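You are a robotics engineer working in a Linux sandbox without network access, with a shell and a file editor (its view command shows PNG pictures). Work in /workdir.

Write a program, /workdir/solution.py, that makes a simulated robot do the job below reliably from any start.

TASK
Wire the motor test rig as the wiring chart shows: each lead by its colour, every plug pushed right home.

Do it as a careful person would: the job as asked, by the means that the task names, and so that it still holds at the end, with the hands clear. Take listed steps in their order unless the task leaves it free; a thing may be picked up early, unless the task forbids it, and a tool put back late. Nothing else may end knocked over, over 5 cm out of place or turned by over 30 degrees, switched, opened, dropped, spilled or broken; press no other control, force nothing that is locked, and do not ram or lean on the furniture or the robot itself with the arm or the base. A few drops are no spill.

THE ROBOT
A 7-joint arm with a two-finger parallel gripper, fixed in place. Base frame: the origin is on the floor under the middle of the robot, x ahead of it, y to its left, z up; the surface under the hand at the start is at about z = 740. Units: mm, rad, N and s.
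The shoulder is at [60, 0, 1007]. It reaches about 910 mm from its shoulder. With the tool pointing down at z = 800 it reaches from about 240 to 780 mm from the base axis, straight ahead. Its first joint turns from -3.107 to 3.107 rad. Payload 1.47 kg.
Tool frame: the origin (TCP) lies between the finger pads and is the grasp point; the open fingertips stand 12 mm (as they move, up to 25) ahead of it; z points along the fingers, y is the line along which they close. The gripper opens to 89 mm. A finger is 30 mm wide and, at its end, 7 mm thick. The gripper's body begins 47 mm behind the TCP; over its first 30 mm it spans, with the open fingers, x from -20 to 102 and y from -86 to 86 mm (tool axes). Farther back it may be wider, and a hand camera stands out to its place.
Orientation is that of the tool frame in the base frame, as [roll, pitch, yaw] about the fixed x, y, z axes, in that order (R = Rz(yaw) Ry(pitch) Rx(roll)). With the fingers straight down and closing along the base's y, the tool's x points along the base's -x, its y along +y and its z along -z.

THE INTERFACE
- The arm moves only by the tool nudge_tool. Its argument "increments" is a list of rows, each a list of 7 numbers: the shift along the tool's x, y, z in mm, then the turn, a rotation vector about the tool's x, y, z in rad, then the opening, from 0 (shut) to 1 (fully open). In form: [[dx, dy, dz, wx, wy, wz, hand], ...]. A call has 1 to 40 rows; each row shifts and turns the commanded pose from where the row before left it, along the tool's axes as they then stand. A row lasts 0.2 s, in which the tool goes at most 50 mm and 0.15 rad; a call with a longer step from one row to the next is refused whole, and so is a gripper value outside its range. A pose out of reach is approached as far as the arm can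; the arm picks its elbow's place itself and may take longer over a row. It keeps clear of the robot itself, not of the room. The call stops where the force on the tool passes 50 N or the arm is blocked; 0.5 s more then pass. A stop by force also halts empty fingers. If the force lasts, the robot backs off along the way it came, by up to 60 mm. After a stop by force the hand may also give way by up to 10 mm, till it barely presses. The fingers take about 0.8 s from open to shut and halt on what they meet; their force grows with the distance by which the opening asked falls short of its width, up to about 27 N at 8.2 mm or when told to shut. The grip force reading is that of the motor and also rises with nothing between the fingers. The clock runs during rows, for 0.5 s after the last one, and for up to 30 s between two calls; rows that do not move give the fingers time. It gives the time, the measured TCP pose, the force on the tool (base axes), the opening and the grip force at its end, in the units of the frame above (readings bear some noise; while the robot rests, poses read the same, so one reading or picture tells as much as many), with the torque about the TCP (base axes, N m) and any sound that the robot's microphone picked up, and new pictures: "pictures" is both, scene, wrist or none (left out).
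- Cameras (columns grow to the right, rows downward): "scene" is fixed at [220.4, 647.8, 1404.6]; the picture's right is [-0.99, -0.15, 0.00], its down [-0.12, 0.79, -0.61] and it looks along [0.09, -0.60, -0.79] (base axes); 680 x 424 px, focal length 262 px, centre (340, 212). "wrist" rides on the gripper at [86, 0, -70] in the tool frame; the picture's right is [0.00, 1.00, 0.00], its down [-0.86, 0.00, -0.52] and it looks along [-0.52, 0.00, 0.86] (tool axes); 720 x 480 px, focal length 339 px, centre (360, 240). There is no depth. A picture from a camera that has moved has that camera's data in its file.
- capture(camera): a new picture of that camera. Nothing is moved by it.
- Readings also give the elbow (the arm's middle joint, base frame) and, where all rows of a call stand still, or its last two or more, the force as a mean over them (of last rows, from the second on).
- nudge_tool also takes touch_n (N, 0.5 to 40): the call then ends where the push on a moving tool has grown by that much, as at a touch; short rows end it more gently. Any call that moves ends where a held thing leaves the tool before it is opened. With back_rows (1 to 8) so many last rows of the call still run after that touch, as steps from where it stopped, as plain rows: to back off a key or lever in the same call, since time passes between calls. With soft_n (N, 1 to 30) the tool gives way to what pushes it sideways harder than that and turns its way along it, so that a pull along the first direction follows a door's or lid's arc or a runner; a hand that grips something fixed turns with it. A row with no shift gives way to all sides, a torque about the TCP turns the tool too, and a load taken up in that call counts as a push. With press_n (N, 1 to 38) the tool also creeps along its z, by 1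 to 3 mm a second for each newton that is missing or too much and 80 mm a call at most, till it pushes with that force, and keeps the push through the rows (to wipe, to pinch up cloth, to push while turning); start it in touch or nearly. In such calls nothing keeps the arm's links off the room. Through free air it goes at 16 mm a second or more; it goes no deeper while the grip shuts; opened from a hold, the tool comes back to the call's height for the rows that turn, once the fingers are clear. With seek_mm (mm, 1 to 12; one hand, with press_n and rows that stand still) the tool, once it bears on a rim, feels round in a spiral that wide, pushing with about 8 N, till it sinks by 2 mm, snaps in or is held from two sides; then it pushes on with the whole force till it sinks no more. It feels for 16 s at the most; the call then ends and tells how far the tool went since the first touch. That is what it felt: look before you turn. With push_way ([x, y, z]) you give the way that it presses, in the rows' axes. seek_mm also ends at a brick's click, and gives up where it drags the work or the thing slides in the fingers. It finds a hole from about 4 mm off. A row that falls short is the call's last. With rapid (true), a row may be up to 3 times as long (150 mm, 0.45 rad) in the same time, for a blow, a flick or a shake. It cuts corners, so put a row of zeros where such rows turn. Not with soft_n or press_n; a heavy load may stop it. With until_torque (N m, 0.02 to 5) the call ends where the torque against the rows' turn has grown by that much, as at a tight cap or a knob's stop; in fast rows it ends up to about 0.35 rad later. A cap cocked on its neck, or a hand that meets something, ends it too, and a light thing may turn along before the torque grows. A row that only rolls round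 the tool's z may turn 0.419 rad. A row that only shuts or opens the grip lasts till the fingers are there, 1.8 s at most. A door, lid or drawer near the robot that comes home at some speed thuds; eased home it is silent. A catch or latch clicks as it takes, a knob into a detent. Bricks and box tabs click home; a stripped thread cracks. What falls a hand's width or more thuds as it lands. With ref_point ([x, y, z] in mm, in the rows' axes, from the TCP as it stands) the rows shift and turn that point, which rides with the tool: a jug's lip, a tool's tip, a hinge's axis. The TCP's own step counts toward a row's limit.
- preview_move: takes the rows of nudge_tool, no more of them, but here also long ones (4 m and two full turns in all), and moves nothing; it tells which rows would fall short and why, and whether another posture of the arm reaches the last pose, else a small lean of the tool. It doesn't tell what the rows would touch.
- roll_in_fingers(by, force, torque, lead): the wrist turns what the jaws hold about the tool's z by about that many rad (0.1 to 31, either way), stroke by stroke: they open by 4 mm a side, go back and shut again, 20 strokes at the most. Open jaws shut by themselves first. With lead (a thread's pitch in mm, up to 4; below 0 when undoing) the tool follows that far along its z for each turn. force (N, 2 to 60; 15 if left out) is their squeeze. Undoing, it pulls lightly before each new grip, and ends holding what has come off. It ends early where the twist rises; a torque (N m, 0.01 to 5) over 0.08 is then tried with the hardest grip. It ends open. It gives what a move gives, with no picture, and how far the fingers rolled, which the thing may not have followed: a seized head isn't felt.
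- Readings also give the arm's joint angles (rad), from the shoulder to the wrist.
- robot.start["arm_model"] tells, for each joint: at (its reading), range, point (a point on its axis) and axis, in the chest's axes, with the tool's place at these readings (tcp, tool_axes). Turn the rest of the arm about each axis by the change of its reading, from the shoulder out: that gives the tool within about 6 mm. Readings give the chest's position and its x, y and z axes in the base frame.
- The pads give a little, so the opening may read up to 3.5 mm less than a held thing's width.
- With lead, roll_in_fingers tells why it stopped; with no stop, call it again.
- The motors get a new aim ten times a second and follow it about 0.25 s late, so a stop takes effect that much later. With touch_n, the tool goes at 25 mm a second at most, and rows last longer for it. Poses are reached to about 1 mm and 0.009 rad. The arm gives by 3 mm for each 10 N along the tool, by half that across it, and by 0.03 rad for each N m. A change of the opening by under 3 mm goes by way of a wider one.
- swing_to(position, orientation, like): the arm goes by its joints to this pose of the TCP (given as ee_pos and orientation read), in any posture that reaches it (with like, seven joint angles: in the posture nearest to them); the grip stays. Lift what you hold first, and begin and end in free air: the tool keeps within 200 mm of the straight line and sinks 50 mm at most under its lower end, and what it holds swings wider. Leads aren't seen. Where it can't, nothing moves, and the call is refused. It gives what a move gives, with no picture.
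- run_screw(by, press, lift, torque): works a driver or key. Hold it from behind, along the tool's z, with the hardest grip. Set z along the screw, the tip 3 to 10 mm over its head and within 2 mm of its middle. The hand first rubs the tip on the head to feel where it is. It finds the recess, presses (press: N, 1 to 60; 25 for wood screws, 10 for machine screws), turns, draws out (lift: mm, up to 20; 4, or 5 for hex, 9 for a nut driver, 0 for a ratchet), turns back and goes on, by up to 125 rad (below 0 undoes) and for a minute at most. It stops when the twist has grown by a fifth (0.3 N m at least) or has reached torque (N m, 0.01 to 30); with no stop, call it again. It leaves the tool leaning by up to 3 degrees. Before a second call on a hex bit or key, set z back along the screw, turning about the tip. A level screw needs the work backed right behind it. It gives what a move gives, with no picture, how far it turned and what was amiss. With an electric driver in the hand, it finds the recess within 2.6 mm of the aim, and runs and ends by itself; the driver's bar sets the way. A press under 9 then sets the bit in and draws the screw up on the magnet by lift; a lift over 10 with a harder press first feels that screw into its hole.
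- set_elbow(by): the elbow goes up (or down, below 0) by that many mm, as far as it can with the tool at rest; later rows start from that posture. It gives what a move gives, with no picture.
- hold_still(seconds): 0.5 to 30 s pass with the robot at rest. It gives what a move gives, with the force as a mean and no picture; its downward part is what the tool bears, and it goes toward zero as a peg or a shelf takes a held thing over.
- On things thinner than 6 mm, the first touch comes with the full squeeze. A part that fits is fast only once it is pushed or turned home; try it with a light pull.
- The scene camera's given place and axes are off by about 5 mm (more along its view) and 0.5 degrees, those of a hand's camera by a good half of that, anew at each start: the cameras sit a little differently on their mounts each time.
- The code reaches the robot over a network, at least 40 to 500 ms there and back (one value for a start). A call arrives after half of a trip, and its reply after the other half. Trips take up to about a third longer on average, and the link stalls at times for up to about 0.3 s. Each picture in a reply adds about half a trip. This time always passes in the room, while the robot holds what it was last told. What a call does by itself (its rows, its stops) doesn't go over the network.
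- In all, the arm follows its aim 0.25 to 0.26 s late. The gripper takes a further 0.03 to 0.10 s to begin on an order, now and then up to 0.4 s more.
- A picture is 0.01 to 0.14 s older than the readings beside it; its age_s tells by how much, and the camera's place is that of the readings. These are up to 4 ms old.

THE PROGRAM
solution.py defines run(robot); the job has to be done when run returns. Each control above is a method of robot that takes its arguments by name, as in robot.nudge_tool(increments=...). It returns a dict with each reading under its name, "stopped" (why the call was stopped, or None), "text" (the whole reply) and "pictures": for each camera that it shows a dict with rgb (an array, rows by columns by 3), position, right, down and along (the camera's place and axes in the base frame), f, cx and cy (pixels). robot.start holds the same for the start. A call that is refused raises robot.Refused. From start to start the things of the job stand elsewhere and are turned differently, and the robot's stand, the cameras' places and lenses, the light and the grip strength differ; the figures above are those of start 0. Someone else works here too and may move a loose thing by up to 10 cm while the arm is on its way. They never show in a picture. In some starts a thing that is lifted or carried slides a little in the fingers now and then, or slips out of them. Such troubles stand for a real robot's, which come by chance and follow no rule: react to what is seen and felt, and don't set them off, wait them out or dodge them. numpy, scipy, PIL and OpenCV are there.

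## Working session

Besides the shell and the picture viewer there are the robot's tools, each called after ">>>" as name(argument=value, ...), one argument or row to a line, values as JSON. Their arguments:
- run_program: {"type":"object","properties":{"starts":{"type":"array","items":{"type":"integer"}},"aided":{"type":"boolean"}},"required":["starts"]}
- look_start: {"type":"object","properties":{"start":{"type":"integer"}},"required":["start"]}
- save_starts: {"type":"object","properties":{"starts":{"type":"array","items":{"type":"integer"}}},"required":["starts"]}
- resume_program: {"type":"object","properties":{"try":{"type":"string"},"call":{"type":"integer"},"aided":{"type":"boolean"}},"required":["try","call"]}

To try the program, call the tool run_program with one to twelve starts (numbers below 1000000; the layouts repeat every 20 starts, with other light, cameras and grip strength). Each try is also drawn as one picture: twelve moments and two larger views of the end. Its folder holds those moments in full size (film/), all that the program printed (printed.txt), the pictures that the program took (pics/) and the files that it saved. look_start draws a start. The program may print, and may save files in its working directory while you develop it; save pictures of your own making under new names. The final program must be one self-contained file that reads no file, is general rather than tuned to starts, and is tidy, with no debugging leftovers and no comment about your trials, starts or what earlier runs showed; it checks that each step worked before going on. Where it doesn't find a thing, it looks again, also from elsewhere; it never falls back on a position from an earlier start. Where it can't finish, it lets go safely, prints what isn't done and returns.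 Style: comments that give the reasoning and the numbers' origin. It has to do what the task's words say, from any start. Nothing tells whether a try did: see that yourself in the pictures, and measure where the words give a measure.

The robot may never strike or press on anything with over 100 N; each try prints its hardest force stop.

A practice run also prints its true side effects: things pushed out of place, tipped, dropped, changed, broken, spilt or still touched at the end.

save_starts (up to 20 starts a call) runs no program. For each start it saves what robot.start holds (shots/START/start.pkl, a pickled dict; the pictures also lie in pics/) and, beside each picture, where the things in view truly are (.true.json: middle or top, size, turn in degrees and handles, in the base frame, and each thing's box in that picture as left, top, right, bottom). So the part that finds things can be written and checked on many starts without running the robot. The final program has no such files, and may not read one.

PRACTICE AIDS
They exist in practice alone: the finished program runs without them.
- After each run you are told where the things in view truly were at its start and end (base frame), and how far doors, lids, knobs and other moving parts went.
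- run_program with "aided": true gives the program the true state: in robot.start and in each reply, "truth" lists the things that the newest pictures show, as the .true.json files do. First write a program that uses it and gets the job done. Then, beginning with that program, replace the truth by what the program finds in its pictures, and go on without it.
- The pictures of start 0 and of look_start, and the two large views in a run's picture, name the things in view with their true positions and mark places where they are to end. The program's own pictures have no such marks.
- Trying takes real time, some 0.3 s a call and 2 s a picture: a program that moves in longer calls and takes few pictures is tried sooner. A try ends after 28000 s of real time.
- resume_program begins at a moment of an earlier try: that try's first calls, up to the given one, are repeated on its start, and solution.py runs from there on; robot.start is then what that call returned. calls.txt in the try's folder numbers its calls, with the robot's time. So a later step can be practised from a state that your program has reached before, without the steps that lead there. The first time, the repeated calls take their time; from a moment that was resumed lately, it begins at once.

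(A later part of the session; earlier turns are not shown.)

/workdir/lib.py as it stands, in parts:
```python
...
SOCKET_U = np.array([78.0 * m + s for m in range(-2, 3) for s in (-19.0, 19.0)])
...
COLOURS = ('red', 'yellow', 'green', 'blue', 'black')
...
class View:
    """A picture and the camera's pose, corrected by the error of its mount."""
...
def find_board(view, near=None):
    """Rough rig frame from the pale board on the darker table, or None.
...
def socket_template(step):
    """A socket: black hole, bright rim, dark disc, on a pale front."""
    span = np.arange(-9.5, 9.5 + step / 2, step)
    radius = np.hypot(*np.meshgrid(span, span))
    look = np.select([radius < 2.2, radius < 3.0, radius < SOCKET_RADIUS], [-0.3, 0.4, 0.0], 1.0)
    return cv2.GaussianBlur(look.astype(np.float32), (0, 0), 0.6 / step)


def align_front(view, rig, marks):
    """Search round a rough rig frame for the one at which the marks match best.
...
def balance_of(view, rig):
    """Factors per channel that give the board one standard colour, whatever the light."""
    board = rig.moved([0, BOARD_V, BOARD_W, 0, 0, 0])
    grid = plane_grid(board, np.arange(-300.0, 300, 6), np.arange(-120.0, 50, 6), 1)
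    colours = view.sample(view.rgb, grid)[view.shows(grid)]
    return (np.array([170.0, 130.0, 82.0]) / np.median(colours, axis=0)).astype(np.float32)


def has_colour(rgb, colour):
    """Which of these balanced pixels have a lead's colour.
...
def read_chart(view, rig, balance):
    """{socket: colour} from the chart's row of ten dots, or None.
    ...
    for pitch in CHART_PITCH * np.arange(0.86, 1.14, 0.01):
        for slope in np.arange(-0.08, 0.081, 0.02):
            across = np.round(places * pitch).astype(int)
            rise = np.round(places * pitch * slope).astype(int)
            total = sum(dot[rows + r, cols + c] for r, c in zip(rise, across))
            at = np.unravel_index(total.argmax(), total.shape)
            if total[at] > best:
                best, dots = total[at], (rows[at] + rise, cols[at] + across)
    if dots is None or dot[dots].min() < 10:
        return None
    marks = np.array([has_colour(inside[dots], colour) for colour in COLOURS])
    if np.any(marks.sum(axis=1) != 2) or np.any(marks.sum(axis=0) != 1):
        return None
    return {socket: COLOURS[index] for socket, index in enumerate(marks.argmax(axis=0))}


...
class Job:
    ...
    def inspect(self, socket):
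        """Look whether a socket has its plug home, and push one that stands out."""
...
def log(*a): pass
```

>>> run_program(
  starts=[4012,4113,4214,4315,4416,4517,4618,4719,4800,4903,5009,5110],
  aided=false,
)

```text
start 4012: the program ran to its end; ended at 757 s after 273 calls; force stops 0; side effects: none; picture: runs/026_start4012/film.png
truly, at the start (base frame, mm): red test lead middle [190.0, 370.0, 755.0]; red test plug middle [235.0, 461.0, 758.0], turned -45.0 degrees; red test plug middle [280.0, 416.0, 758.0], turned -45.0 degrees; yellow test lead middle [94.0, 465.0, 755.0]; yellow test plug middle [139.0, 556.0, 758.0], turned -45.0 degrees; yellow test plug middle [184.0, 511.0, 758.0], turned -45.0 degrees; green test lead middle [382.0, 180.0, 755.0]; green test plug middle [427.0, 271.0, 758.0], turned -45.0 degrees; green test plug middle [472.0, 226.0, 758.0], turned -45.0 degrees; blue test lead middle [478.0, 85.0, 755.0]; blue test plug middle [568.0, 131.0, 758.0], turned -45.0 degrees; black test lead middle [286.0, 275.0, 755.0]; black test plug middle [331.0, 366.0, 758.0], turned -45.0 degrees; black test plug middle [376.0, 321.0, 758.0], turned -45.0 degrees; light switch rocker middle [413.0, 696.0, 1193.0], turned to 7.0 degrees (shut -7.0, open 7.0)
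truly, at the end (base frame, mm): red test lead middle [248.0, 403.0, 773.0]; red test plug middle [299.0, 483.0, 794.0], turned -45.0 degrees; red test plug middle [327.0, 455.0, 794.0], turned -45.0 degrees; yellow test lead middle [270.0, 397.0, 787.0]; yellow test plug middle [383.0, 400.0, 794.0], turned -45.0 degrees; yellow test plug middle [272.0, 510.0, 794.0], turned -44.0 degrees; green test lead middle [386.0, 266.0, 774.0]; green test plug middle [410.0, 374.0, 794.0], turned -45.0 degrees; green test plug middle [494.0, 291.0, 794.0], turned -45.0 degrees; blue test lead middle [432.0, 237.0, 778.0]; blue test plug middle [521.0, 264.0, 794.0], turned -45.0 degrees; blue test plug middle [465.0, 319.0, 794.0], turned -45.0 degrees; black test lead middle [331.0, 321.0, 773.0]; black test plug middle [354.0, 428.0, 794.0], turned -44.0 degrees; black test plug middle [438.0, 346.0, 794.0], turned -45.0 degrees; motor test rig middle [352.0, 342.0, 801.0], turned -45.0 degrees
truly, parts that move: light switch rocker turns from -7 (shut) to 7 (open) degrees: 7 at the start, 7 to 7 on the way, 7 at the end
All ten plugs are home.

start 4113: the program ran to its end; ended at 771 s after 264 calls; force stops 0; side effects: none; picture: runs/026_start4113/film.png
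truly, at the start (base frame, mm): red test lead middle [185.0, 390.0, 755.0]; red test plug middle [230.0, 481.0, 758.0], turned -45.0 degrees; red test plug middle [276.0, 436.0, 758.0], turned -45.0 degrees; yellow test lead middle [89.0, 485.0, 755.0]; yellow test plug middle [135.0, 576.0, 758.0], turned -45.0 degrees; yellow test plug middle [180.0, 531.0, 758.0], turned -45.0 degrees; green test lead middle [376.0, 199.0, 755.0]; green test plug middle [421.0, 290.0, 758.0], turned -45.0 degrees; green test plug middle [467.0, 245.0, 758.0], turned -45.0 degrees; blue test lead middle [472.0, 103.0, 755.0]; blue test plug middle [517.0, 194.0, 758.0], turned -45.0 degrees; blue test plug middle [562.0, 149.0, 758.0], turned -45.0 degrees; black test lead middle [280.0, 294.0, 755.0]; black test plug middle [326.0, 385.0, 758.0], turned -45.0 degrees; black test plug middle [371.0, 340.0, 758.0], turned -45.0 degrees
truly, at the end (base frame, mm): red test lead middle [243.0, 423.0, 773.0]; red test plug middle [295.0, 503.0, 794.0], turned -45.0 degrees; red test plug middle [323.0, 474.0, 794.0], turned -45.0 degrees; yellow test lead middle [266.0, 416.0, 787.0]; yellow test plug middle [378.0, 419.0, 794.0], turned -45.0 degrees; yellow test plug middle [268.0, 529.0, 794.0], turned -45.0 degrees; green test lead middle [380.0, 286.0, 773.0]; green test plug middle [405.0, 392.0, 794.0], turned -45.0 degrees; green test plug middle [488.0, 309.0, 794.0], turned -45.0 degrees; blue test lead middle [429.0, 250.0, 782.0]; blue test plug middle [515.0, 282.0, 794.0], turned -45.0 degrees; blue test plug middle [460.0, 337.0, 794.0], turned -45.0 degrees; black test lead middle [326.0, 340.0, 773.0]; black test plug middle [350.0, 447.0, 794.0], turned -45.0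 degrees; black test plug middle [433.0, 364.0, 794.0], turned -45.0 degrees; motor test rig middle [347.0, 361.0, 801.0], turned -45.0 degrees
All ten plugs are home.

start 4214: the program ran to its end; ended at 743 s after 263 calls; force stops 0; side effects: none; picture: runs/026_start4214/film.png
truly, at the start (base frame, mm): red test lead middle [150.0, 425.0, 755.0]; red test plug middle [195.0, 516.0, 758.0], turned -45.0 degrees; red test plug middle [240.0, 471.0, 758.0], turned -45.0 degrees; yellow test lead middle [54.0, 521.0, 755.0]; yellow test plug middle [100.0, 612.0, 758.0], turned -45.0 degrees; yellow test plug middle [145.0, 566.0, 758.0], turned -45.0 degrees; green test lead middle [340.0, 234.0, 755.0]; green test plug middle [386.0, 325.0, 758.0], turned -45.0 degrees; green test plug middle [431.0, 280.0, 758.0], turned -45.0 degrees; blue test lead middle [436.0, 139.0, 755.0]; blue test plug middle [482.0, 230.0, 758.0], turned -45.0 degrees; blue test plug middle [527.0, 185.0, 758.0], turned -45.0 degrees; black test lead middle [245.0, 330.0, 755.0]; black test plug middle [291.0, 421.0, 758.0], turned -45.0 degrees; black test plug middle [336.0, 375.0, 758.0], turned -45.0 degrees; motor test rig middle [311.0, 396.0, 801.0], turned -45.0 degrees
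truly, at the end (base frame, mm): red test lead middle [208.0, 458.0, 773.0]; red test plug middle [259.0, 538.0, 794.0], turned -45.0 degrees; red test plug middle [288.0, 510.0, 794.0], turned -45.0 degrees; yellow test lead middle [230.0, 451.0, 787.0]; yellow test plug middle [343.0, 455.0, 794.0], turned -45.0 degrees; yellow test plug middle [232.0, 565.0, 794.0], turned -45.0 degrees; green test lead middle [345.0, 320.0, 774.0]; green test plug middle [370.0, 428.0, 794.0], turned -45.0 degrees; green test plug middle [453.0, 344.0, 794.0], turned -45.0 degrees; blue test lead middle [391.0, 292.0, 778.0]; blue test plug middle [480.0, 317.0, 794.0], turned -45.0 degrees; blue test plug middle [425.0, 373.0, 794.0], turned -45.0 degrees; black test lead middle [291.0, 375.0, 773.0]; black test plug middle [314.0, 483.0, 794.0], turned -45.0 degrees; black test plug middle [398.0, 399.0, 794.0], turned -45.0 degrees; motor test rig middle [312.0, 397.0, 801.0], turned -45.0 degrees
All ten plugs are home.

start 4315: the program ran to its end; ended at 705 s after 269 calls; force stops 0; side effects: none; picture: runs/026_start4315/film.png
truly, at the start (base frame, mm): red test lead middle [137.0, 425.0, 755.0]; red test plug middle [183.0, 515.0, 758.0], turned -46.0 degrees; red test plug middle [228.0, 470.0, 758.0], turned -46.0 degrees; yellow test lead middle [42.0, 521.0, 755.0]; yellow test plug middle [89.0, 612.0, 758.0], turned -46.0 degrees; yellow test plug middle [134.0, 566.0, 758.0], turned -46.0 degrees; green test lead middle [326.0, 232.0, 755.0]; green test plug middle [372.0, 323.0, 758.0], turned -46.0 degrees; green test plug middle [417.0, 277.0, 758.0], turned -46.0 degrees; blue test lead middle [421.0, 136.0, 755.0]; blue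 test plug middle [467.0, 226.0, 758.0], turned -46.0 degrees; blue test plug middle [512.0, 180.0, 758.0], turned -46.0 degrees; black test lead middle [231.0, 328.0, 755.0]; black test plug middle [278.0, 419.0, 758.0], turned -46.0 degrees; black test plug middle [323.0, 373.0, 758.0], turned -46.0 degrees; motor test rig middle [298.0, 394.0, 801.0], turned -46.0 degrees
truly, at the end (base frame, mm): red test lead middle [196.0, 457.0, 773.0]; red test plug middle [248.0, 537.0, 794.0], turned -46.0 degrees; red test plug middle [276.0, 508.0, 794.0], turned -46.0 degrees; yellow test lead middle [218.0, 450.0, 787.0]; yellow test plug middle [330.0, 452.0, 794.0], turned -46.0 degrees; yellow test plug middle [221.0, 564.0, 794.0], turned -45.0 degrees; green test lead middle [332.0, 318.0, 774.0]; green test plug middle [357.0, 425.0, 794.0], turned -45.0 degrees; green test plug middle [439.0, 341.0, 794.0], turned -46.0 degrees; blue test lead middle [377.0, 289.0, 778.0]; blue test plug middle [466.0, 314.0, 794.0], turned -46.0 degrees; blue test plug middle [411.0, 369.0, 794.0], turned -46.0 degrees; black test lead middle [278.0, 374.0, 773.0]; black test plug middle [302.0, 481.0, 794.0], turned -45.0 degrees; black test plug middle [385.0, 397.0, 794.0], turned -46.0 degrees; motor test rig middle [299.0, 395.0, 801.0], turned -46.0 degrees
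All ten plugs are home.

start 4416: the program ran to its end; ended at 730 s after 251 calls; force stops 0; side effects: none; picture: runs/026_start4416/film.png
truly, at the start (base frame, mm): red test lead middle [340.0, 439.0, 755.0]; red test plug middle [386.0, 531.0, 758.0], turned -45.0 degrees; red test plug middle [431.0, 485.0, 758.0], turned -45.0 degrees; yellow test lead middle [245.0, 535.0, 755.0]; yellow test plug middle [290.0, 626.0, 758.0], turned -45.0 degrees; yellow test plug middle [336.0, 581.0, 758.0], turned -45.0 degrees; green test lead middle [531.0, 249.0, 755.0]; green test plug middle [577.0, 340.0, 758.0], turned -45.0 degrees; green test plug middle [622.0, 295.0, 758.0], turned -45.0 degrees; blue test lead middle [627.0, 153.0, 755.0]; blue test plug middle [672.0, 244.0, 758.0], turned -45.0 degrees; blue test plug middle [718.0, 199.0, 758.0], turned -45.0 degrees; black test lead middle [436.0, 344.0, 755.0]; black test plug middle [481.0, 435.0, 758.0], turned -45.0 degrees; black test plug middle [527.0, 390.0, 758.0], turned -45.0 degrees
truly, at the end (base frame, mm): red test lead middle [399.0, 472.0, 773.0]; red test plug middle [450.0, 552.0, 794.0], turned -45.0 degrees; red test plug middle [478.0, 524.0, 794.0], turned -45.0 degrees; yellow test lead middle [421.0, 466.0, 787.0]; yellow test plug middle [533.0, 469.0, 794.0], turned -45.0 degrees; yellow test plug middle [423.0, 579.0, 794.0], turned -45.0 degrees; green test lead middle [536.0, 335.0, 774.0]; green test plug middle [560.0, 442.0, 794.0], turned -45.0 degrees; green test plug middle [644.0, 359.0, 794.0], turned -45.0 degrees; blue test lead middle [582.0, 306.0, 778.0]; blue test plug middle [671.0, 332.0, 794.0], turned -45.0 degrees;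 blue test plug middle [615.0, 387.0, 794.0], turned -45.0 degrees; black test lead middle [481.0, 390.0, 773.0]; black test plug middle [505.0, 497.0, 794.0], turned -45.0 degrees; black test plug middle [589.0, 414.0, 794.0], turned -45.0 degrees; motor test rig middle [502.0, 411.0, 801.0], turned -45.0 degrees
All ten plugs are home.

start 4517: the program ran to its end; ended at 676 s after 255 calls; force stops 0; side effects: none; picture: runs/026_start4517/film.png
truly, at the start (base frame, mm): red test lead middle [291.0, 425.0, 755.0]; red test plug middle [337.0, 516.0, 758.0], turned -45.0 degrees; red test plug middle [382.0, 471.0, 758.0], turned -45.0 degrees; yellow test lead middle [195.0, 521.0, 755.0]; green test lead middle [482.0, 234.0, 755.0]; green test plug middle [527.0, 325.0, 758.0], turned -45.0 degrees; green test plug middle [573.0, 280.0, 758.0], turned -45.0 degrees; blue test lead middle [578.0, 139.0, 755.0]; blue test plug middle [623.0, 230.0, 758.0], turned -45.0 degrees; blue test plug middle [668.0, 185.0, 758.0], turned -45.0 degrees; black test lead middle [386.0, 330.0, 755.0]; black test plug middle [432.0, 421.0, 758.0], turned -45.0 degrees; black test plug middle [477.0, 375.0, 758.0], turned -45.0 degrees; motor test rig middle [453.0, 396.0, 801.0], turned -45.0 degrees; wiring chart middle [646.0, 531.0, 887.0], turned -46.0 degrees
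truly, at the end (base frame, mm): red test lead middle [349.0, 458.0, 773.0]; red test plug middle [400.0, 538.0, 794.0], turned -45.0 degrees; red test plug middle [429.0, 509.0, 794.0], turned -45.0 degrees; yellow test lead middle [372.0, 451.0, 787.0]; yellow test plug middle [484.0, 454.0, 794.0], turned -46.0 degrees; yellow test plug middle [374.0, 565.0, 794.0], turned -45.0 degrees; green test lead middle [485.0, 322.0, 774.0]; green test plug middle [511.0, 427.0, 794.0], turned -45.0 degrees; green test plug middle [594.0, 344.0, 794.0], turned -45.0 degrees; blue test lead middle [544.0, 279.0, 780.0]; blue test plug middle [621.0, 317.0, 794.0], turned -45.0 degrees; blue test plug middle [566.0, 372.0, 794.0], turned -45.0 degrees; black test lead middle [432.0, 375.0, 773.0]; black test plug middle [456.0, 483.0, 794.0], turned -45.0 degrees; black test plug middle [539.0, 399.0, 794.0], turned -45.0 degrees; motor test rig middle [453.0, 396.0, 801.0], turned -45.0 degrees
truly, parts that move: light switch rocker turns from -7 (shut) to 7 (open) degrees: 7 at the start, 7 to 7 on the way, 7 at the end
All ten plugs are home.

start 4618: the program ran to its end; ended at 591 s after 253 calls; force stops 0; side effects: none; picture: runs/026_start4618/film.png
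truly, at the start (base frame, mm): red test lead middle [220.0, 425.0, 755.0]; red test plug middle [266.0, 516.0, 758.0], turned -45.0 degrees; red test plug middle [311.0, 471.0, 758.0], turned -45.0 degrees; yellow test lead middle [125.0, 521.0, 755.0]; yellow test plug middle [170.0, 612.0, 758.0], turned -45.0 degrees; yellow test plug middle [216.0, 566.0, 758.0], turned -45.0 degrees; green test lead middle [411.0, 234.0, 755.0]; green test plug middle [457.0, 325.0, 758.0], turned -45.0 degrees; green test plug middle [502.0, 280.0, 758.0], turned -45.0 degrees; blue test lead middle [507.0, 139.0, 755.0]; blue test plug middle [552.0, 230.0, 758.0], turned -45.0 degrees; blue test plug middle [597.0, 185.0, 758.0], turned -45.0 degrees; black test lead middle [315.0, 330.0, 755.0]; black test plug middle [361.0, 421.0, 758.0], turned -45.0 degrees; black test plug middle [407.0, 375.0, 758.0], turned -45.0 degrees; wiring chart middle [543.0, 558.0, 887.0], turned -45.0 degrees
truly, at the end (base frame, mm): red test lead middle [220.0, 425.0, 755.0]; red test plug middle [266.0, 516.0, 758.0], turned -45.0 degrees; red test plug middle [311.0, 471.0, 758.0], turned -45.0 degrees; yellow test lead middle [125.0, 521.0, 755.0]; yellow test plug middle [170.0, 612.0, 758.0], turned -45.0 degrees; yellow test plug middle [216.0, 566.0, 758.0], turned -45.0 degrees; green test lead middle [411.0, 234.0, 755.0]; green test plug middle [457.0, 325.0, 758.0], turned -45.0 degrees; green test plug middle [502.0, 280.0, 758.0], turned -45.0 degrees; blue test lead middle [507.0, 139.0, 755.0]; blue test plug middle [552.0, 230.0, 758.0], turned -45.0 degrees; blue test plug middle [597.0, 185.0, 758.0], turned -45.0 degrees; black test lead middle [315.0, 330.0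, 755.0]; black test plug middle [361.0, 421.0, 758.0], turned -45.0 degrees; black test plug middle [407.0, 375.0, 758.0], turned -45.0 degrees; motor test rig middle [382.0, 396.0, 801.0], turned -45.0 degrees
truly, parts that move: light switch rocker turns from -7 (shut) to 7 (open) degrees: 7 at the start, 7 to 7 on the way, 7 at the end
Looking at the rig: the chart could not be read.
Looking at the rig: the chart could not be read.
Looking at the rig: the chart could not be read.
Looking at the rig: the chart could not be read.
Looking at the rig: the chart could not be read.
Looking at the rig: the chart could not be read.
Looking at the rig: the chart could not be read.
Looking at the rig: the chart could not be read.
Looking at the rig: the chart could not be read.
Stopped: the rig and its chart were not made out.
Not done: no plug is home in sockets 1, 2, 3, 4, 5, 6, 7, 8, 9, 10 (from the left).

start 4719: the program ran to its end; ended at 675 s after 267 calls; force stops 0; side effects: none; picture: runs/026_start4719/film.png
truly, at the start (base frame, mm): red test lead middle [220.0, 425.0, 755.0]; red test plug middle [266.0, 516.0, 758.0], turned -45.0 degrees; red test plug middle [311.0, 471.0, 758.0], turned -45.0 degrees; yellow test lead middle [125.0, 521.0, 755.0]; yellow test plug middle [170.0, 612.0, 758.0], turned -45.0 degrees; yellow test plug middle [216.0, 566.0, 758.0], turned -45.0 degrees; green test lead middle [411.0, 234.0, 755.0]; green test plug middle [457.0, 325.0, 758.0], turned -45.0 degrees; green test plug middle [502.0, 280.0, 758.0], turned -45.0 degrees; blue test lead middle [507.0, 139.0, 755.0]; blue test plug middle [552.0, 230.0, 758.0], turned -45.0 degrees; blue test plug middle [597.0, 185.0, 758.0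], turned -45.0 degrees; black test lead middle [315.0, 330.0, 755.0]; black test plug middle [361.0, 421.0, 758.0], turned -45.0 degrees; black test plug middle [407.0, 375.0, 758.0], turned -45.0 degrees; motor test rig middle [382.0, 396.0, 801.0], turned -45.0 degrees
truly, at the end (base frame, mm): red test lead middle [279.0, 458.0, 773.0]; red test plug middle [330.0, 538.0, 794.0], turned -45.0 degrees; red test plug middle [358.0, 510.0, 794.0], turned -45.0 degrees; yellow test lead middle [303.0, 451.0, 788.0]; yellow test plug middle [413.0, 454.0, 794.0], turned -45.0 degrees; yellow test plug middle [303.0, 565.0, 794.0], turned -45.0 degrees; green test lead middle [416.0, 320.0, 774.0]; green test plug middle [440.0, 428.0, 794.0], turned -45.0 degrees; green test plug middle [524.0, 344.0, 794.0], turned -45.0 degrees; blue test lead middle [461.0, 293.0, 777.0]; blue test plug middle [550.0, 317.0, 794.0], turned -45.0 degrees; blue test plug middle [495.0, 372.0, 794.0], turned -45.0 degrees; black test lead middle [361.0, 375.0, 773.0]; black test plug middle [385.0, 483.0, 794.0], turned -45.0 degrees; black test plug middle [468.0, 399.0, 794.0], turned -45.0 degrees; motor test rig middle [382.0, 396.0, 801.0], turned -45.0 degrees
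All ten plugs are home.

start 4800: the program ran to its end; ended at 710 s after 270 calls; force stops 0; side effects: none; picture: runs/026_start4800/film.png
truly, at the start (base frame, mm): red test lead middle [150.0, 425.0, 755.0]; red test plug middle [195.0, 516.0, 758.0], turned -45.0 degrees; red test plug middle [240.0, 471.0, 758.0], turned -45.0 degrees; yellow test lead middle [54.0, 521.0, 755.0]; yellow test plug middle [100.0, 612.0, 758.0], turned -45.0 degrees; yellow test plug middle [145.0, 566.0, 758.0], turned -45.0 degrees; green test lead middle [340.0, 234.0, 755.0]; green test plug middle [386.0, 325.0, 758.0], turned -45.0 degrees; green test plug middle [431.0, 280.0, 758.0], turned -45.0 degrees; blue test lead middle [436.0, 139.0, 755.0]; blue test plug middle [482.0, 230.0, 758.0], turned -45.0 degrees; blue test plug middle [527.0, 185.0, 758.0], turned -45.0 degrees; black test lead middle [245.0, 330.0, 755.0]; black test plug middle [291.0, 421.0, 758.0], turned -45.0 degrees; black test plug middle [336.0, 375.0, 758.0], turned -45.0 degrees; light switch rocker middle [343.0, 767.0, 1193.0], turned to 7.0 degrees (shut -7.0, open 7.0)
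truly, at the end (base frame, mm): red test lead middle [208.0, 458.0, 773.0]; red test plug middle [259.0, 538.0, 794.0], turned -45.0 degrees; red test plug middle [288.0, 510.0, 794.0], turned -45.0 degrees; yellow test lead middle [231.0, 451.0, 787.0]; yellow test plug middle [343.0, 455.0, 794.0], turned -45.0 degrees; yellow test plug middle [232.0, 565.0, 794.0], turned -45.0 degrees; green test lead middle [345.0, 321.0, 773.0]; green test plug middle [370.0, 428.0, 794.0], turned -45.0 degrees; green test plug middle [453.0, 344.0, 794.0], turned -45.0 degrees; blue test lead middle [392.0, 288.0, 782.0]; blue test plug middle [480.0, 317.0, 794.0], turned -45.0 degrees; blue test plug middle [425.0, 373.0, 794.0], turned -45.0 degrees; black test lead middle [291.0, 376.0, 773.0]; black test plug middle [314.0, 483.0, 794.0], turned -45.0 degrees; black test plug middle [398.0, 399.0, 794.0], turned -45.0 degrees; motor test rig middle [312.0, 397.0, 801.0], turned -45.0 degrees
truly, parts that move: light switch rocker turns from -7 (shut) to 7 (open) degrees: 7 at the start, 7 to 7 on the way, 7 at the end
All ten plugs are home.

start 4903: the program ran to its end; ended at 715 s after 272 calls; force stops 0; side effects: none; picture: runs/026_start4903/film.png
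truly, at the start (base frame, mm): red test lead middle [250.0, 307.0, 755.0]; red test plug middle [296.0, 398.0, 758.0], turned -45.0 degrees; red test plug middle [341.0, 353.0, 758.0], turned -45.0 degrees; yellow test lead middle [155.0, 403.0, 755.0]; yellow test plug middle [201.0, 494.0, 758.0], turned -45.0 degrees; yellow test plug middle [246.0, 448.0, 758.0], turned -45.0 degrees; green test lead middle [441.0, 116.0, 755.0]; green test plug middle [487.0, 207.0, 758.0], turned -45.0 degrees; green test plug middle [532.0, 161.0, 758.0], turned -45.0 degrees; blue test lead middle [537.0, 20.0, 755.0]; blue test plug middle [582.0, 111.0, 758.0], turned -45.0 degrees; blue test plug middle [627.0, 66.0, 758.0], turned -45.0 degrees; black test lead middle [345.0, 211.0, 755.0]; black test plug middle [391.0, 302.0, 758.0], turned -45.0 degrees; black test plug middle [437.0, 257.0, 758.0], turned -45.0 degrees
truly, at the end (base frame, mm): red test lead middle [309.0, 340.0, 773.0]; red test plug middle [360.0, 420.0, 794.0], turned -45.0 degrees; red test plug middle [389.0, 391.0, 794.0], turned -45.0 degrees; yellow test lead middle [331.0, 333.0, 789.0]; yellow test plug middle [444.0, 336.0, 794.0], turned -45.0 degrees; yellow test plug middle [334.0, 446.0, 794.0], turned -45.0 degrees; green test lead middle [446.0, 202.0, 774.0]; green test plug middle [470.0, 309.0, 794.0], turned -45.0 degrees; green test plug middle [554.0, 225.0, 794.0], turned -45.0 degrees; blue test lead middle [492.0, 173.0, 777.0]; blue test plug middle [580.0, 199.0, 794.0], turned -45.0 degrees; blue test plug middle [526.0, 254.0, 794.0], turned -45.0 degrees; black test lead middle [391.0, 257.0, 773.0]; black test plug middle [415.0, 364.0, 794.0], turned -45.0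 degrees; black test plug middle [499.0, 281.0, 794.0], turned -45.0 degrees; motor test rig middle [412.0, 278.0, 801.0], turned -45.0 degrees
All ten plugs are home.

start 5009: the program ran to its end; ended at 727 s after 253 calls; force stops 0; side effects: none; picture: runs/026_start5009/film.png
truly, at the start (base frame, mm): red test lead middle [389.0, 389.0, 755.0]; red test plug middle [434.0, 480.0, 758.0], turned -44.0 degrees; red test plug middle [479.0, 435.0, 758.0], turned -44.0 degrees; yellow test lead middle [293.0, 483.0, 755.0]; yellow test plug middle [337.0, 575.0, 758.0], turned -44.0 degrees; yellow test plug middle [383.0, 530.0, 758.0], turned -44.0 degrees; green test lead middle [582.0, 200.0, 755.0]; green test plug middle [627.0, 291.0, 758.0], turned -44.0 degrees; green test plug middle [672.0, 246.0, 758.0], turned -44.0 degrees; blue test lead middle [679.0, 105.0, 755.0]; blue test plug middle [723.0, 197.0, 758.0], turned -44.0 degrees; blue test plug middle [769.0, 152.0, 758.0], turned -44.0 degrees; black test lead middle [485.0, 294.0, 755.0]; black test plug middle [530.0, 386.0, 758.0], turned -44.0 degrees; black test plug middle [576.0, 341.0, 758.0], turned -44.0 degrees; motor test rig middle [551.0, 361.0, 801.0], turned -44.0 degrees
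truly, at the end (base frame, mm): red test lead middle [447.0, 422.0, 773.0]; red test plug middle [498.0, 502.0, 794.0], turned -44.0 degrees; red test plug middle [526.0, 474.0, 794.0], turned -44.0 degrees; yellow test lead middle [469.0, 416.0, 790.0]; yellow test plug middle [582.0, 420.0, 794.0], turned -45.0 degrees; yellow test plug middle [471.0, 529.0, 794.0], turned -44.0 degrees; green test lead middle [584.0, 288.0, 774.0]; green test plug middle [609.0, 393.0, 794.0], turned -44.0 degrees; green test plug middle [693.0, 311.0, 794.0], turned -45.0 degrees; blue test lead middle [643.0, 245.0, 780.0]; blue test plug middle [720.0, 284.0, 794.0], turned -45.0 degrees; blue test plug middle [665.0, 339.0, 794.0], turned -44.0 degrees; black test lead middle [531.0, 341.0, 773.0]; black test plug middle [553.0, 448.0, 794.0], turned -44.0 degrees; black test plug middle [638.0, 365.0, 794.0], turned -45.0 degrees; motor test rig middle [551.0, 362.0, 801.0], turned -44.0 degrees
All ten plugs are home.

start 5110: the program ran to its end; ended at 747 s after 264 calls; force stops 0; side effects: none; picture: runs/026_start5110/film.png
truly, at the start (base frame, mm): red test lead middle [352.0, 160.0, 755.0]; red test plug middle [449.0, 193.0, 758.0], turned -90.0 degrees; red test plug middle [449.0, 129.0, 758.0], turned -90.0 degrees; yellow test lead middle [352.0, 296.0, 755.0]; yellow test plug middle [448.0, 328.0, 758.0], turned -90.0 degrees; yellow test plug middle [449.0, 264.0, 758.0], turned -90.0 degrees; green test lead middle [353.0, -109.0, 755.0]; green test plug middle [450.0, -77.0, 758.0], turned -90.0 degrees; green test plug middle [450.0, -141.0, 758.0], turned -90.0 degrees; blue test lead middle [354.0, -245.0, 755.0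]; blue test plug middle [451.0, -212.0, 758.0], turned -90.0 degrees; blue test plug middle [451.0, -276.0, 758.0], turned -90.0 degrees; black test lead middle [353.0, 26.0, 755.0]; black test plug middle [450.0, 58.0, 758.0], turned -90.0 degrees; black test plug middle [450.0, -6.0, 758.0], turned -90.0 degrees; motor test rig middle [447.0, 26.0, 801.0], turned -90.0 degrees
truly, at the end (base frame, mm): red test lead middle [417.0, 142.0, 773.0]; red test plug middle [510.0, 163.0, 794.0], turned -90.0 degrees; red test plug middle [510.0, 123.0, 794.0], turned -90.0 degrees; yellow test lead middle [429.0, 122.0, 788.0]; yellow test plug middle [510.0, 45.0, 794.0], turned -90.0 degrees; yellow test plug middle [510.0, 201.0, 794.0], turned -90.0 degrees; green test lead middle [418.0, -50.0, 774.0]; green test plug middle [511.0, 7.0, 794.0], turned -90.0 degrees; green test plug middle [511.0, -111.0, 794.0], turned -90.0 degrees; blue test lead middle [429.0, -121.0, 780.0]; blue test plug middle [511.0, -149.0, 794.0], turned -90.0 degrees; blue test plug middle [511.0, -71.0, 794.0], turned -89.0 degrees; black test lead middle [418.0, 26.0, 773.0]; black test plug middle [510.0, 85.0, 794.0], turned -90.0 degrees; black test plug middle [511.0, -33.0, 794.0], turned -90.0 degrees; motor test rig middle [447.0, 26.0, 801.0], turned -90.0 degrees
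All ten plugs are home.
```

```bash
cd /workdir && ls runs/026_start4618/ runs/026_start4618/pics | head -60; sed -n 1,40p runs/026_start4618/calls.txt | cut -c1-200
```

```text
runs/026_start4618/:
calls.txt
film
film.png
pics
printed.txt
solution.py

runs/026_start4618/pics:
000_scene.json
000_scene.png
000_wrist.json
000_wrist.png
001_scene.json
001_scene.png
004_wrist.json
004_wrist.png
007_wrist.json
007_wrist.png
011_wrist.json
011_wrist.png
015_wrist.json
015_wrist.png
018_wrist.json
018_wrist.png
022_wrist.json
022_wrist.png
025_wrist.json
025_wrist.png
028_wrist.json
028_wrist.png
030_wrist.json
030_wrist.png
033_wrist.json
033_wrist.png
037_wrist.json
037_wrist.png
042_wrist.json
042_wrist.png
045_wrist.json
045_wrist.png
049_wrist.json
049_wrist.png
053_wrist.json
053_wrist.png
056_wrist.json
056_wrist.png
060_wrist.json
060_wrist.png
063_wrist.json
063_wrist.png
066_wrist.json
066_wrist.png
068_wrist.json
068_wrist.png
071_wrist.json
071_wrist.png
074_scene.json
074_scene.png
077_wrist.json
1 0.1 s capture
2 4.8 s swing_to
3 5.0 s preview_move
4 6.3 s nudge_tool
5 7.0 s preview_move
6 14.6 s nudge_tool
7 17.5 s preview_move
8 17.7 s preview_move
9 21.6 s nudge_tool
10 22.0 s preview_move
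11 22.2 s preview_move
12 23.9 s nudge_tool
13 24.3 s preview_move
14 24.5 s preview_move
15 27.8 s nudge_tool
16 28.2 s preview_move
17 28.4 s preview_move
18 33.1 s nudge_tool
19 34.1 s preview_move
20 44.6 s nudge_tool
21 45.8 s preview_move
22 47.8 s nudge_tool
23 48.9 s preview_move
24 52.7 s nudge_tool
25 53.9 s preview_move
26 59.0 s nudge_tool
27 62.7 s nudge_tool
28 64.1 s swing_to
29 64.3 s capture
30 67.4 s swing_to
31 68.5 s set_elbow
32 68.7 s preview_move
33 70.0 s nudge_tool
34 70.6 s preview_move
35 78.2 s nudge_tool
36 81.3 s preview_move
37 81.5 s preview_move
38 85.6 s nudge_tool
39 86.0 s preview_move
40 86.2 s preview_move
```

View /workdir/runs/026_start4618/film.png

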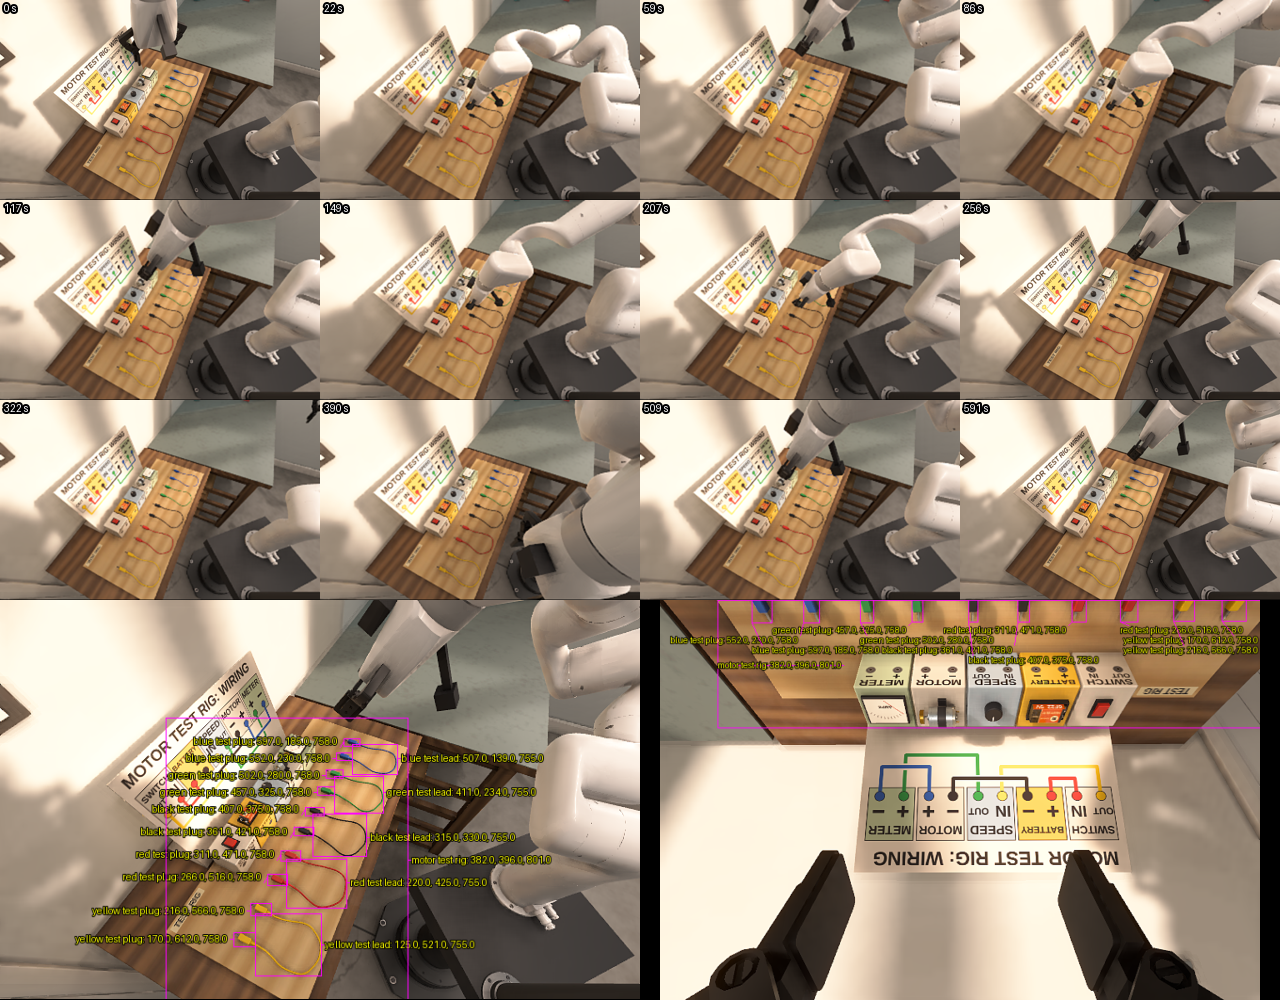

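```bash
cd /workdir && cat > chart_dbg.py <<'EOF'
import sys, json, numpy as np, cv2
from PIL import Image
import importlib.util
spec = importlib.util.spec_from_file_location('s', sys.argv[1] if len(sys.argv) > 1 else 'solution.py'); S = importlib.util.module_from_spec(spec); spec.loader.exec_module(S)
def load(p):
    d = json.load(open(p + '.json')); d['rgb'] = np.array(Image.open(p + '.png').convert('RGB')); return d
if __name__ == '__main__':
    print(json.load(open('runs/026_start4618/pics/020_wrist.json')) if False else '')
EOF
ls runs/026_start4618/pics | grep png | tr '\n' ' '; cat runs/026_start4618/pics/018_wrist.json; cat ev.py | head -60; cat b.sh; cat final.py
```

```text
000_scene.png 000_wrist.png 001_scene.png 004_wrist.png 007_wrist.png 011_wrist.png 015_wrist.png 018_wrist.png 022_wrist.png 025_wrist.png 028_wrist.png 030_wrist.png 033_wrist.png 037_wrist.png 042_wrist.png 045_wrist.png 049_wrist.png 053_wrist.png 056_wrist.png 060_wrist.png 063_wrist.png 066_wrist.png 068_wrist.png 071_wrist.png 074_scene.png 077_wrist.png 079_wrist.png 083_wrist.png 087_wrist.png 090_wrist.png 093_wrist.png 096_wrist.png 099_wrist.png 101_wrist.png 104_wrist.png 108_wrist.png 112_wrist.png 114_wrist.png 118_wrist.png 121_wrist.png 124_wrist.png 128_wrist.png 130_wrist.png 133_wrist.png 135_wrist.png 137_wrist.png 140_scene.png 143_wrist.png 145_wrist.png 149_wrist.png 152_wrist.png 155_wrist.png 158_wrist.png 161_wrist.png 163_wrist.png 166_wrist.png 168_wrist.png 172_wrist.png 173_scene.png 176_wrist.png 178_wrist.png 182_wrist.png 185_wrist.png 188_wrist.png 191_wrist.png 193_wrist.png 196_wrist.png 198_wrist.png 200_wrist.png 204_wrist.png 207_wrist.png 209_wrist.png 212_wrist.png 216_wrist.png 219_wrist.png 222_wrist.png 224_wrist.png 227_wrist.png 229_wrist.png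 231_wrist.png 233_scene.png 236_wrist.png 238_wrist.png 241_wrist.png 244_wrist.png 247_wrist.png 251_wrist.png 253_wrist.png 255_wrist.png 257_wrist.png 260_wrist.png 264_wrist.png 265_scene.png 268_wrist.png 270_wrist.png 273_wrist.png 276_wrist.png 279_wrist.png 283_wrist.png 285_wrist.png 287_wrist.png 289_wrist.png 291_wrist.png {"position": [247.1, 420.2, 935.8], "right": [-0.0829, 0.9966, 0.0046], "down": [0.7322, 0.0577, 0.6787], "along": [0.6761, 0.0596, -0.7344], "f": 339.4, "cx": 360.0, "cy": 240.0, "age_s": 0.032}"""evaluate aided runs: final plug positions and in-hand drift"""
from lib import *
import pickle,sys,glob
np.set_printoptions(suppress=True,linewidth=200,precision=1)
def fr(r): return Frame(r['ee_pos'], Rotation.from_euler('xyz', r['orientation']).as_matrix())
for d in sys.argv[1:]:
    C=pickle.load(open(d+'/calls.pkl','rb'))
    T=[r['truth'] for n,k,r in C if r['pictures']]
    rigs=[t for tt in T for t in tt if t['name']=='motor test rig']
    P=[t for t in T[-1] if 'plug' in t['name']]
    c=np.array([p['centre'] for p in P])
    if len(P)<10: print(d,'plugs',len(P));continue
    dirn=np.linalg.svd(c-c.mean(0))[2][0]; n=np.cross(dirn,[0,0,1]); n*=np.sign(n@(c.mean(0)-SHOULDER))
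    v=(c-c.mean(0))@n; v-=np.median(v)
    print(d,'rig moved',np.array(rigs[-1]['centre'])-rigs[0]['centre'],'v',v)
    last=None
    for k,(n_,kw,r) in enumerate(C):
        if r['pictures'] and 10<r.get('gripper_width',0)<14:
            f=fr(r); L=[(np.linalg.norm(f.local(t['centre'])-[-7,0,21]),t) for t in r['truth'] if 'plug' in t['name']]
            e,t=min(L,key=lambda x:x[0]); p=f.local(t['centre']); tilt=t['tilt']
            if last is not None and last[0]==k-1 or (last is not None and k-last[0]<=2):
                if np.linalg.norm(p-last[1])>1.7 or abs(tilt-last[2])>2: print('   slip',k,t['name'],last[1],p,last[2],tilt)
            last=(k,p,tilt)
cat src/a_base.py src/b_plug.py src/c_main.py src/dev.py "$@" > solution.py
(cat src/a_base.py src/b_plug.py src/c_main.py; echo "def log(*a): pass") > lib.py
python3 -m pyflakes solution.py 2>/dev/null || python3 -c "import ast;ast.parse(open('solution.py').read())"
"""build the clean solution.py"""
import re,ast,sys
s=''.join(open(f'src/{n}.py').read() for n in ('a_base','b_plug','c_main'))
s=''.join(l for l in s.splitlines(True) if not re.match(r'\s*(log|truth)\(',l))
s=s.replace(', picture=DEV','')
assert 'DEV' not in s and 'truth' not in s and not re.search(r'(?<!np\.)\blog\(',s)
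t=ast.parse(s)
names=[n.id for n in ast.walk(t) if isinstance(n,ast.Name) and isinstance(n.ctx,ast.Load)]+[n.attr for n in ast.walk(t) if isinstance(n,ast.Attribute) and isinstance(n.ctx,ast.Load)]
for n in ast.walk(t):
    if isinstance(n,(ast.FunctionDef,ast.ClassDef)) and n.name not in names and not n.name.startswith('__'): print('unused def',n.name)
    if isinstance(n,ast.Name) and isinstance(n.ctx,ast.Store) and n.id not in names and n.id!='_': print('unused name',n.id,n.lineno)
    if isinstance(n,ast.alias) and (n.asname or n.name) not in names: print('unused import',n.name)
for f in ast.walk(t):
    if isinstance(f,ast.FunctionDef):
        L={n.id for n in ast.walk(f) if isinstance(n,ast.Name) and isinstance(n.ctx,ast.Load)}
        for n in ast.walk(f):
            if isinstance(n,ast.Name) and isinstance(n.ctx,ast.Store) and n.id not in L and n.id!='_': print('unused local',f.name,n.id)
            if isinstance(n,ast.arg) and n.arg not in L and n.arg!='self': print('unused arg',f.name,n.arg)
for i,l in enumerate(s.splitlines(),1):
    if len(l)>120: print('long',i,len(l))
open(sys.argv[1] if len(sys.argv)>1 else 'solution.py','w').write(s)
print(len(s.splitlines()),'lines')
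```

```bash
cd /workdir && python3 -c "
from PIL import Image
n=['004','007','022','025','028','030']
W=Image.new('RGB',(1440,1440))
for i,k in enumerate(n):
    W.paste(Image.open(f'runs/026_start4618/pics/{k}_wrist.png'),((i%2)*720,(i//2)*480))
W.save('/tmp/c.png')
"
```

```text
(no output)
```

View /tmp/c.png

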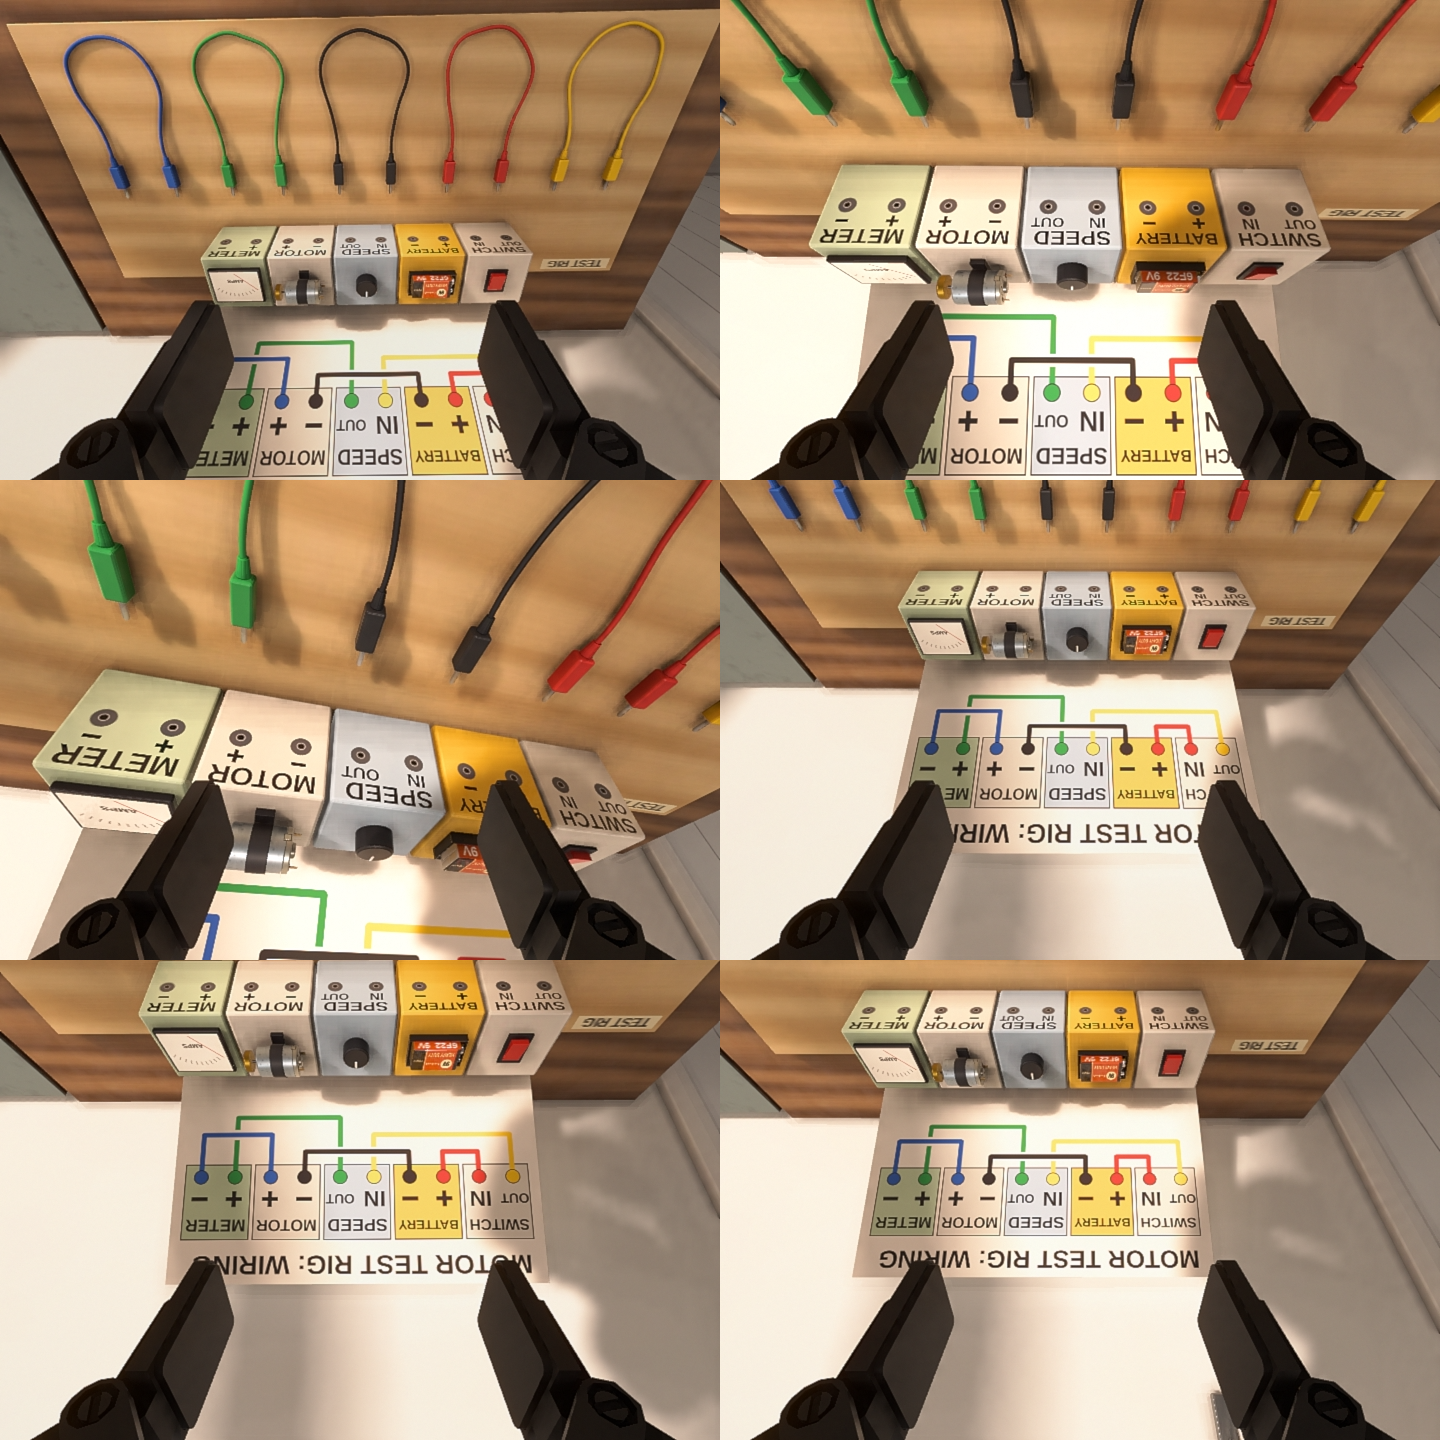

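```bash
cd /workdir && cat > chart_dbg.py <<'EOF'
import sys, json, glob, re, numpy as np, cv2, inspect
from PIL import Image
from lib import *
import lib
np.set_printoptions(suppress=True, linewidth=200, precision=2)
def load(p):
    d = json.load(open(p + '.json')); d['rgb'] = np.array(Image.open(p + '.png').convert('RGB')); return d
def rig_of(d):
    pics = sorted(p[:-4] for p in glob.glob(d + '/pics/*_wrist.png'))[1:]
    above, front = View(load(pics[0])), View(load(pics[1]))
    rig = find_board(View(load(sorted(p[:-4] for p in glob.glob(d + '/pics/*_scene.png'))[0])))
    rig = find_board(above, rig) or rig
    rig, m = align_front(front, rig, [(socket_template(1.0), u, 0) for u in SOCKET_U])
    return rig, m, balance_of(above, rig), pics
if __name__ == '__main__':
    d = sys.argv[1]
    rig, m, bal, pics = rig_of(d)
    print(m, bal)
    src = inspect.getsource(read_chart).replace("    if dots is None or", "    print(dot[dots]); L=np.log(inside[dots]+8); print(np.c_[inside[dots]/balance, L[:,0]-L[:,1], L[:,1]-L[:,2]]); print([[c for c in COLOURS if has_colour(x,c)] for x in inside[dots]])\n    if dots is None or")
    exec(src, lib.__dict__)
    for p in pics[6:9]:
        print(p); print(lib.read_chart(View(load(p)), rig, bal))
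EOF
sh b.sh >/dev/null; python3 final.py; python3 chart_dbg.py runs/026_start4618
```

```text
1257 lines
0.892194755077362 [0.98 1.01 1.  ]
runs/026_start4618/pics/025_wrist
[70. 70. 70. 70. 70. 70. 70. 70. 70. 70.]
[[238.84 181.86  43.43   0.24   1.31]
 [242.29  83.44  67.79   0.99   0.19]
 [244.72  81.1   66.85   1.02   0.18]
 [ 87.01  63.47  54.8    0.26   0.13]
 [247.55 228.73 114.5    0.06   0.66]
 [ 88.2  179.93  86.25  -0.69   0.69]
 [ 72.91  55.93  48.89   0.22   0.12]
 [ 63.11  88.47 148.68  -0.32  -0.48]
 [ 50.55 102.81  48.33  -0.66   0.68]
 [ 43.46  60.57 100.75  -0.31  -0.46]]
[['yellow'], ['red'], ['red'], [], [], ['green'], ['black'], ['blue'], ['green'], ['blue']]
None
runs/026_start4618/pics/028_wrist
[70. 70. 70. 70. 70. 70. 70. 70. 70. 70.]
[[181.5  129.47  15.67   0.3    1.76]
 [236.02  69.5   54.38   1.13   0.22]
 [245.59  80.4   66.64   1.03   0.17]
 [ 86.59  63.26  55.62   0.26   0.12]
 [248.18 227.55 111.15   0.06   0.68]
 [ 86.69 179.08  85.8   -0.7    0.69]
 [ 72.1   55.52  48.48   0.21   0.12]
 [ 64.4   90.06 150.84  -0.32  -0.48]
 [ 50.51 100.47  47.74  -0.64   0.67]
 [ 44.38  62.06 102.08  -0.31  -0.45]]
[['yellow'], ['red'], ['red'], [], [], ['green'], ['black'], ['blue'], ['green'], ['blue']]
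None
runs/026_start4618/pics/030_wrist
[70. 70. 70. 70. 70. 70. 70. 70. 70. 70.]
[[251.58 225.37 103.86   0.09   0.74]
 [245.7   84.5   68.8    0.99   0.19]
 [249.6   82.97  68.15   1.02   0.18]
 [ 89.45  64.58  56.12   0.27   0.13]
 [251.95 231.59 114.29   0.06   0.68]
 [ 89.69 182.92  87.7   -0.69   0.69]
 [ 73.72  56.6   49.79   0.22   0.11]
 [ 64.94  91.29 153.41  -0.33  -0.48]
 [ 50.33 104.54  49.07  -0.68   0.68]
 [ 44.69  62.44 105.11  -0.31  -0.47]]
[[], ['red'], ['red'], [], [], ['green'], ['black'], ['blue'], ['green'], ['blue']]
None
```

>>> save_starts(
  starts=[4618,6018,6038,6058,6078,6098,6118,6138,6158,6178,6019,6039,6059,6079,6099,6119,6139,6159,6179,6199],
)

```text
shots/4618: start.pkl, pics/000_scene.true.json, pics/000_wrist.true.json
shots/6018: start.pkl, pics/000_scene.true.json, pics/000_wrist.true.json
shots/6038: start.pkl, pics/000_scene.true.json, pics/000_wrist.true.json
shots/6058: start.pkl, pics/000_scene.true.json, pics/000_wrist.true.json
shots/6078: start.pkl, pics/000_scene.true.json, pics/000_wrist.true.json
shots/6098: start.pkl, pics/000_scene.true.json, pics/000_wrist.true.json
shots/6118: start.pkl, pics/000_scene.true.json, pics/000_wrist.true.json
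shots/6138: start.pkl, pics/000_scene.true.json, pics/000_wrist.true.json
shots/6158: start.pkl, pics/000_scene.true.json, pics/000_wrist.true.json
shots/6178: start.pkl, pics/000_scene.true.json, pics/000_wrist.true.json
shots/6019: start.pkl, pics/000_scene.true.json, pics/000_wrist.true.json
shots/6039: start.pkl, pics/000_scene.true.json, pics/000_wrist.true.json
shots/6059: start.pkl, pics/000_scene.true.json, pics/000_wrist.true.json
shots/6079: start.pkl, pics/000_scene.true.json, pics/000_wrist.true.json
shots/6099: start.pkl, pics/000_scene.true.json, pics/000_wrist.true.json
shots/6119: start.pkl, pics/000_scene.true.json, pics/000_wrist.true.json
shots/6139: start.pkl, pics/000_scene.true.json, pics/000_wrist.true.json
shots/6159: start.pkl, pics/000_scene.true.json, pics/000_wrist.true.json
shots/6179: start.pkl, pics/000_scene.true.json, pics/000_wrist.true.json
shots/6199: start.pkl, pics/000_scene.true.json, pics/000_wrist.true.json
```

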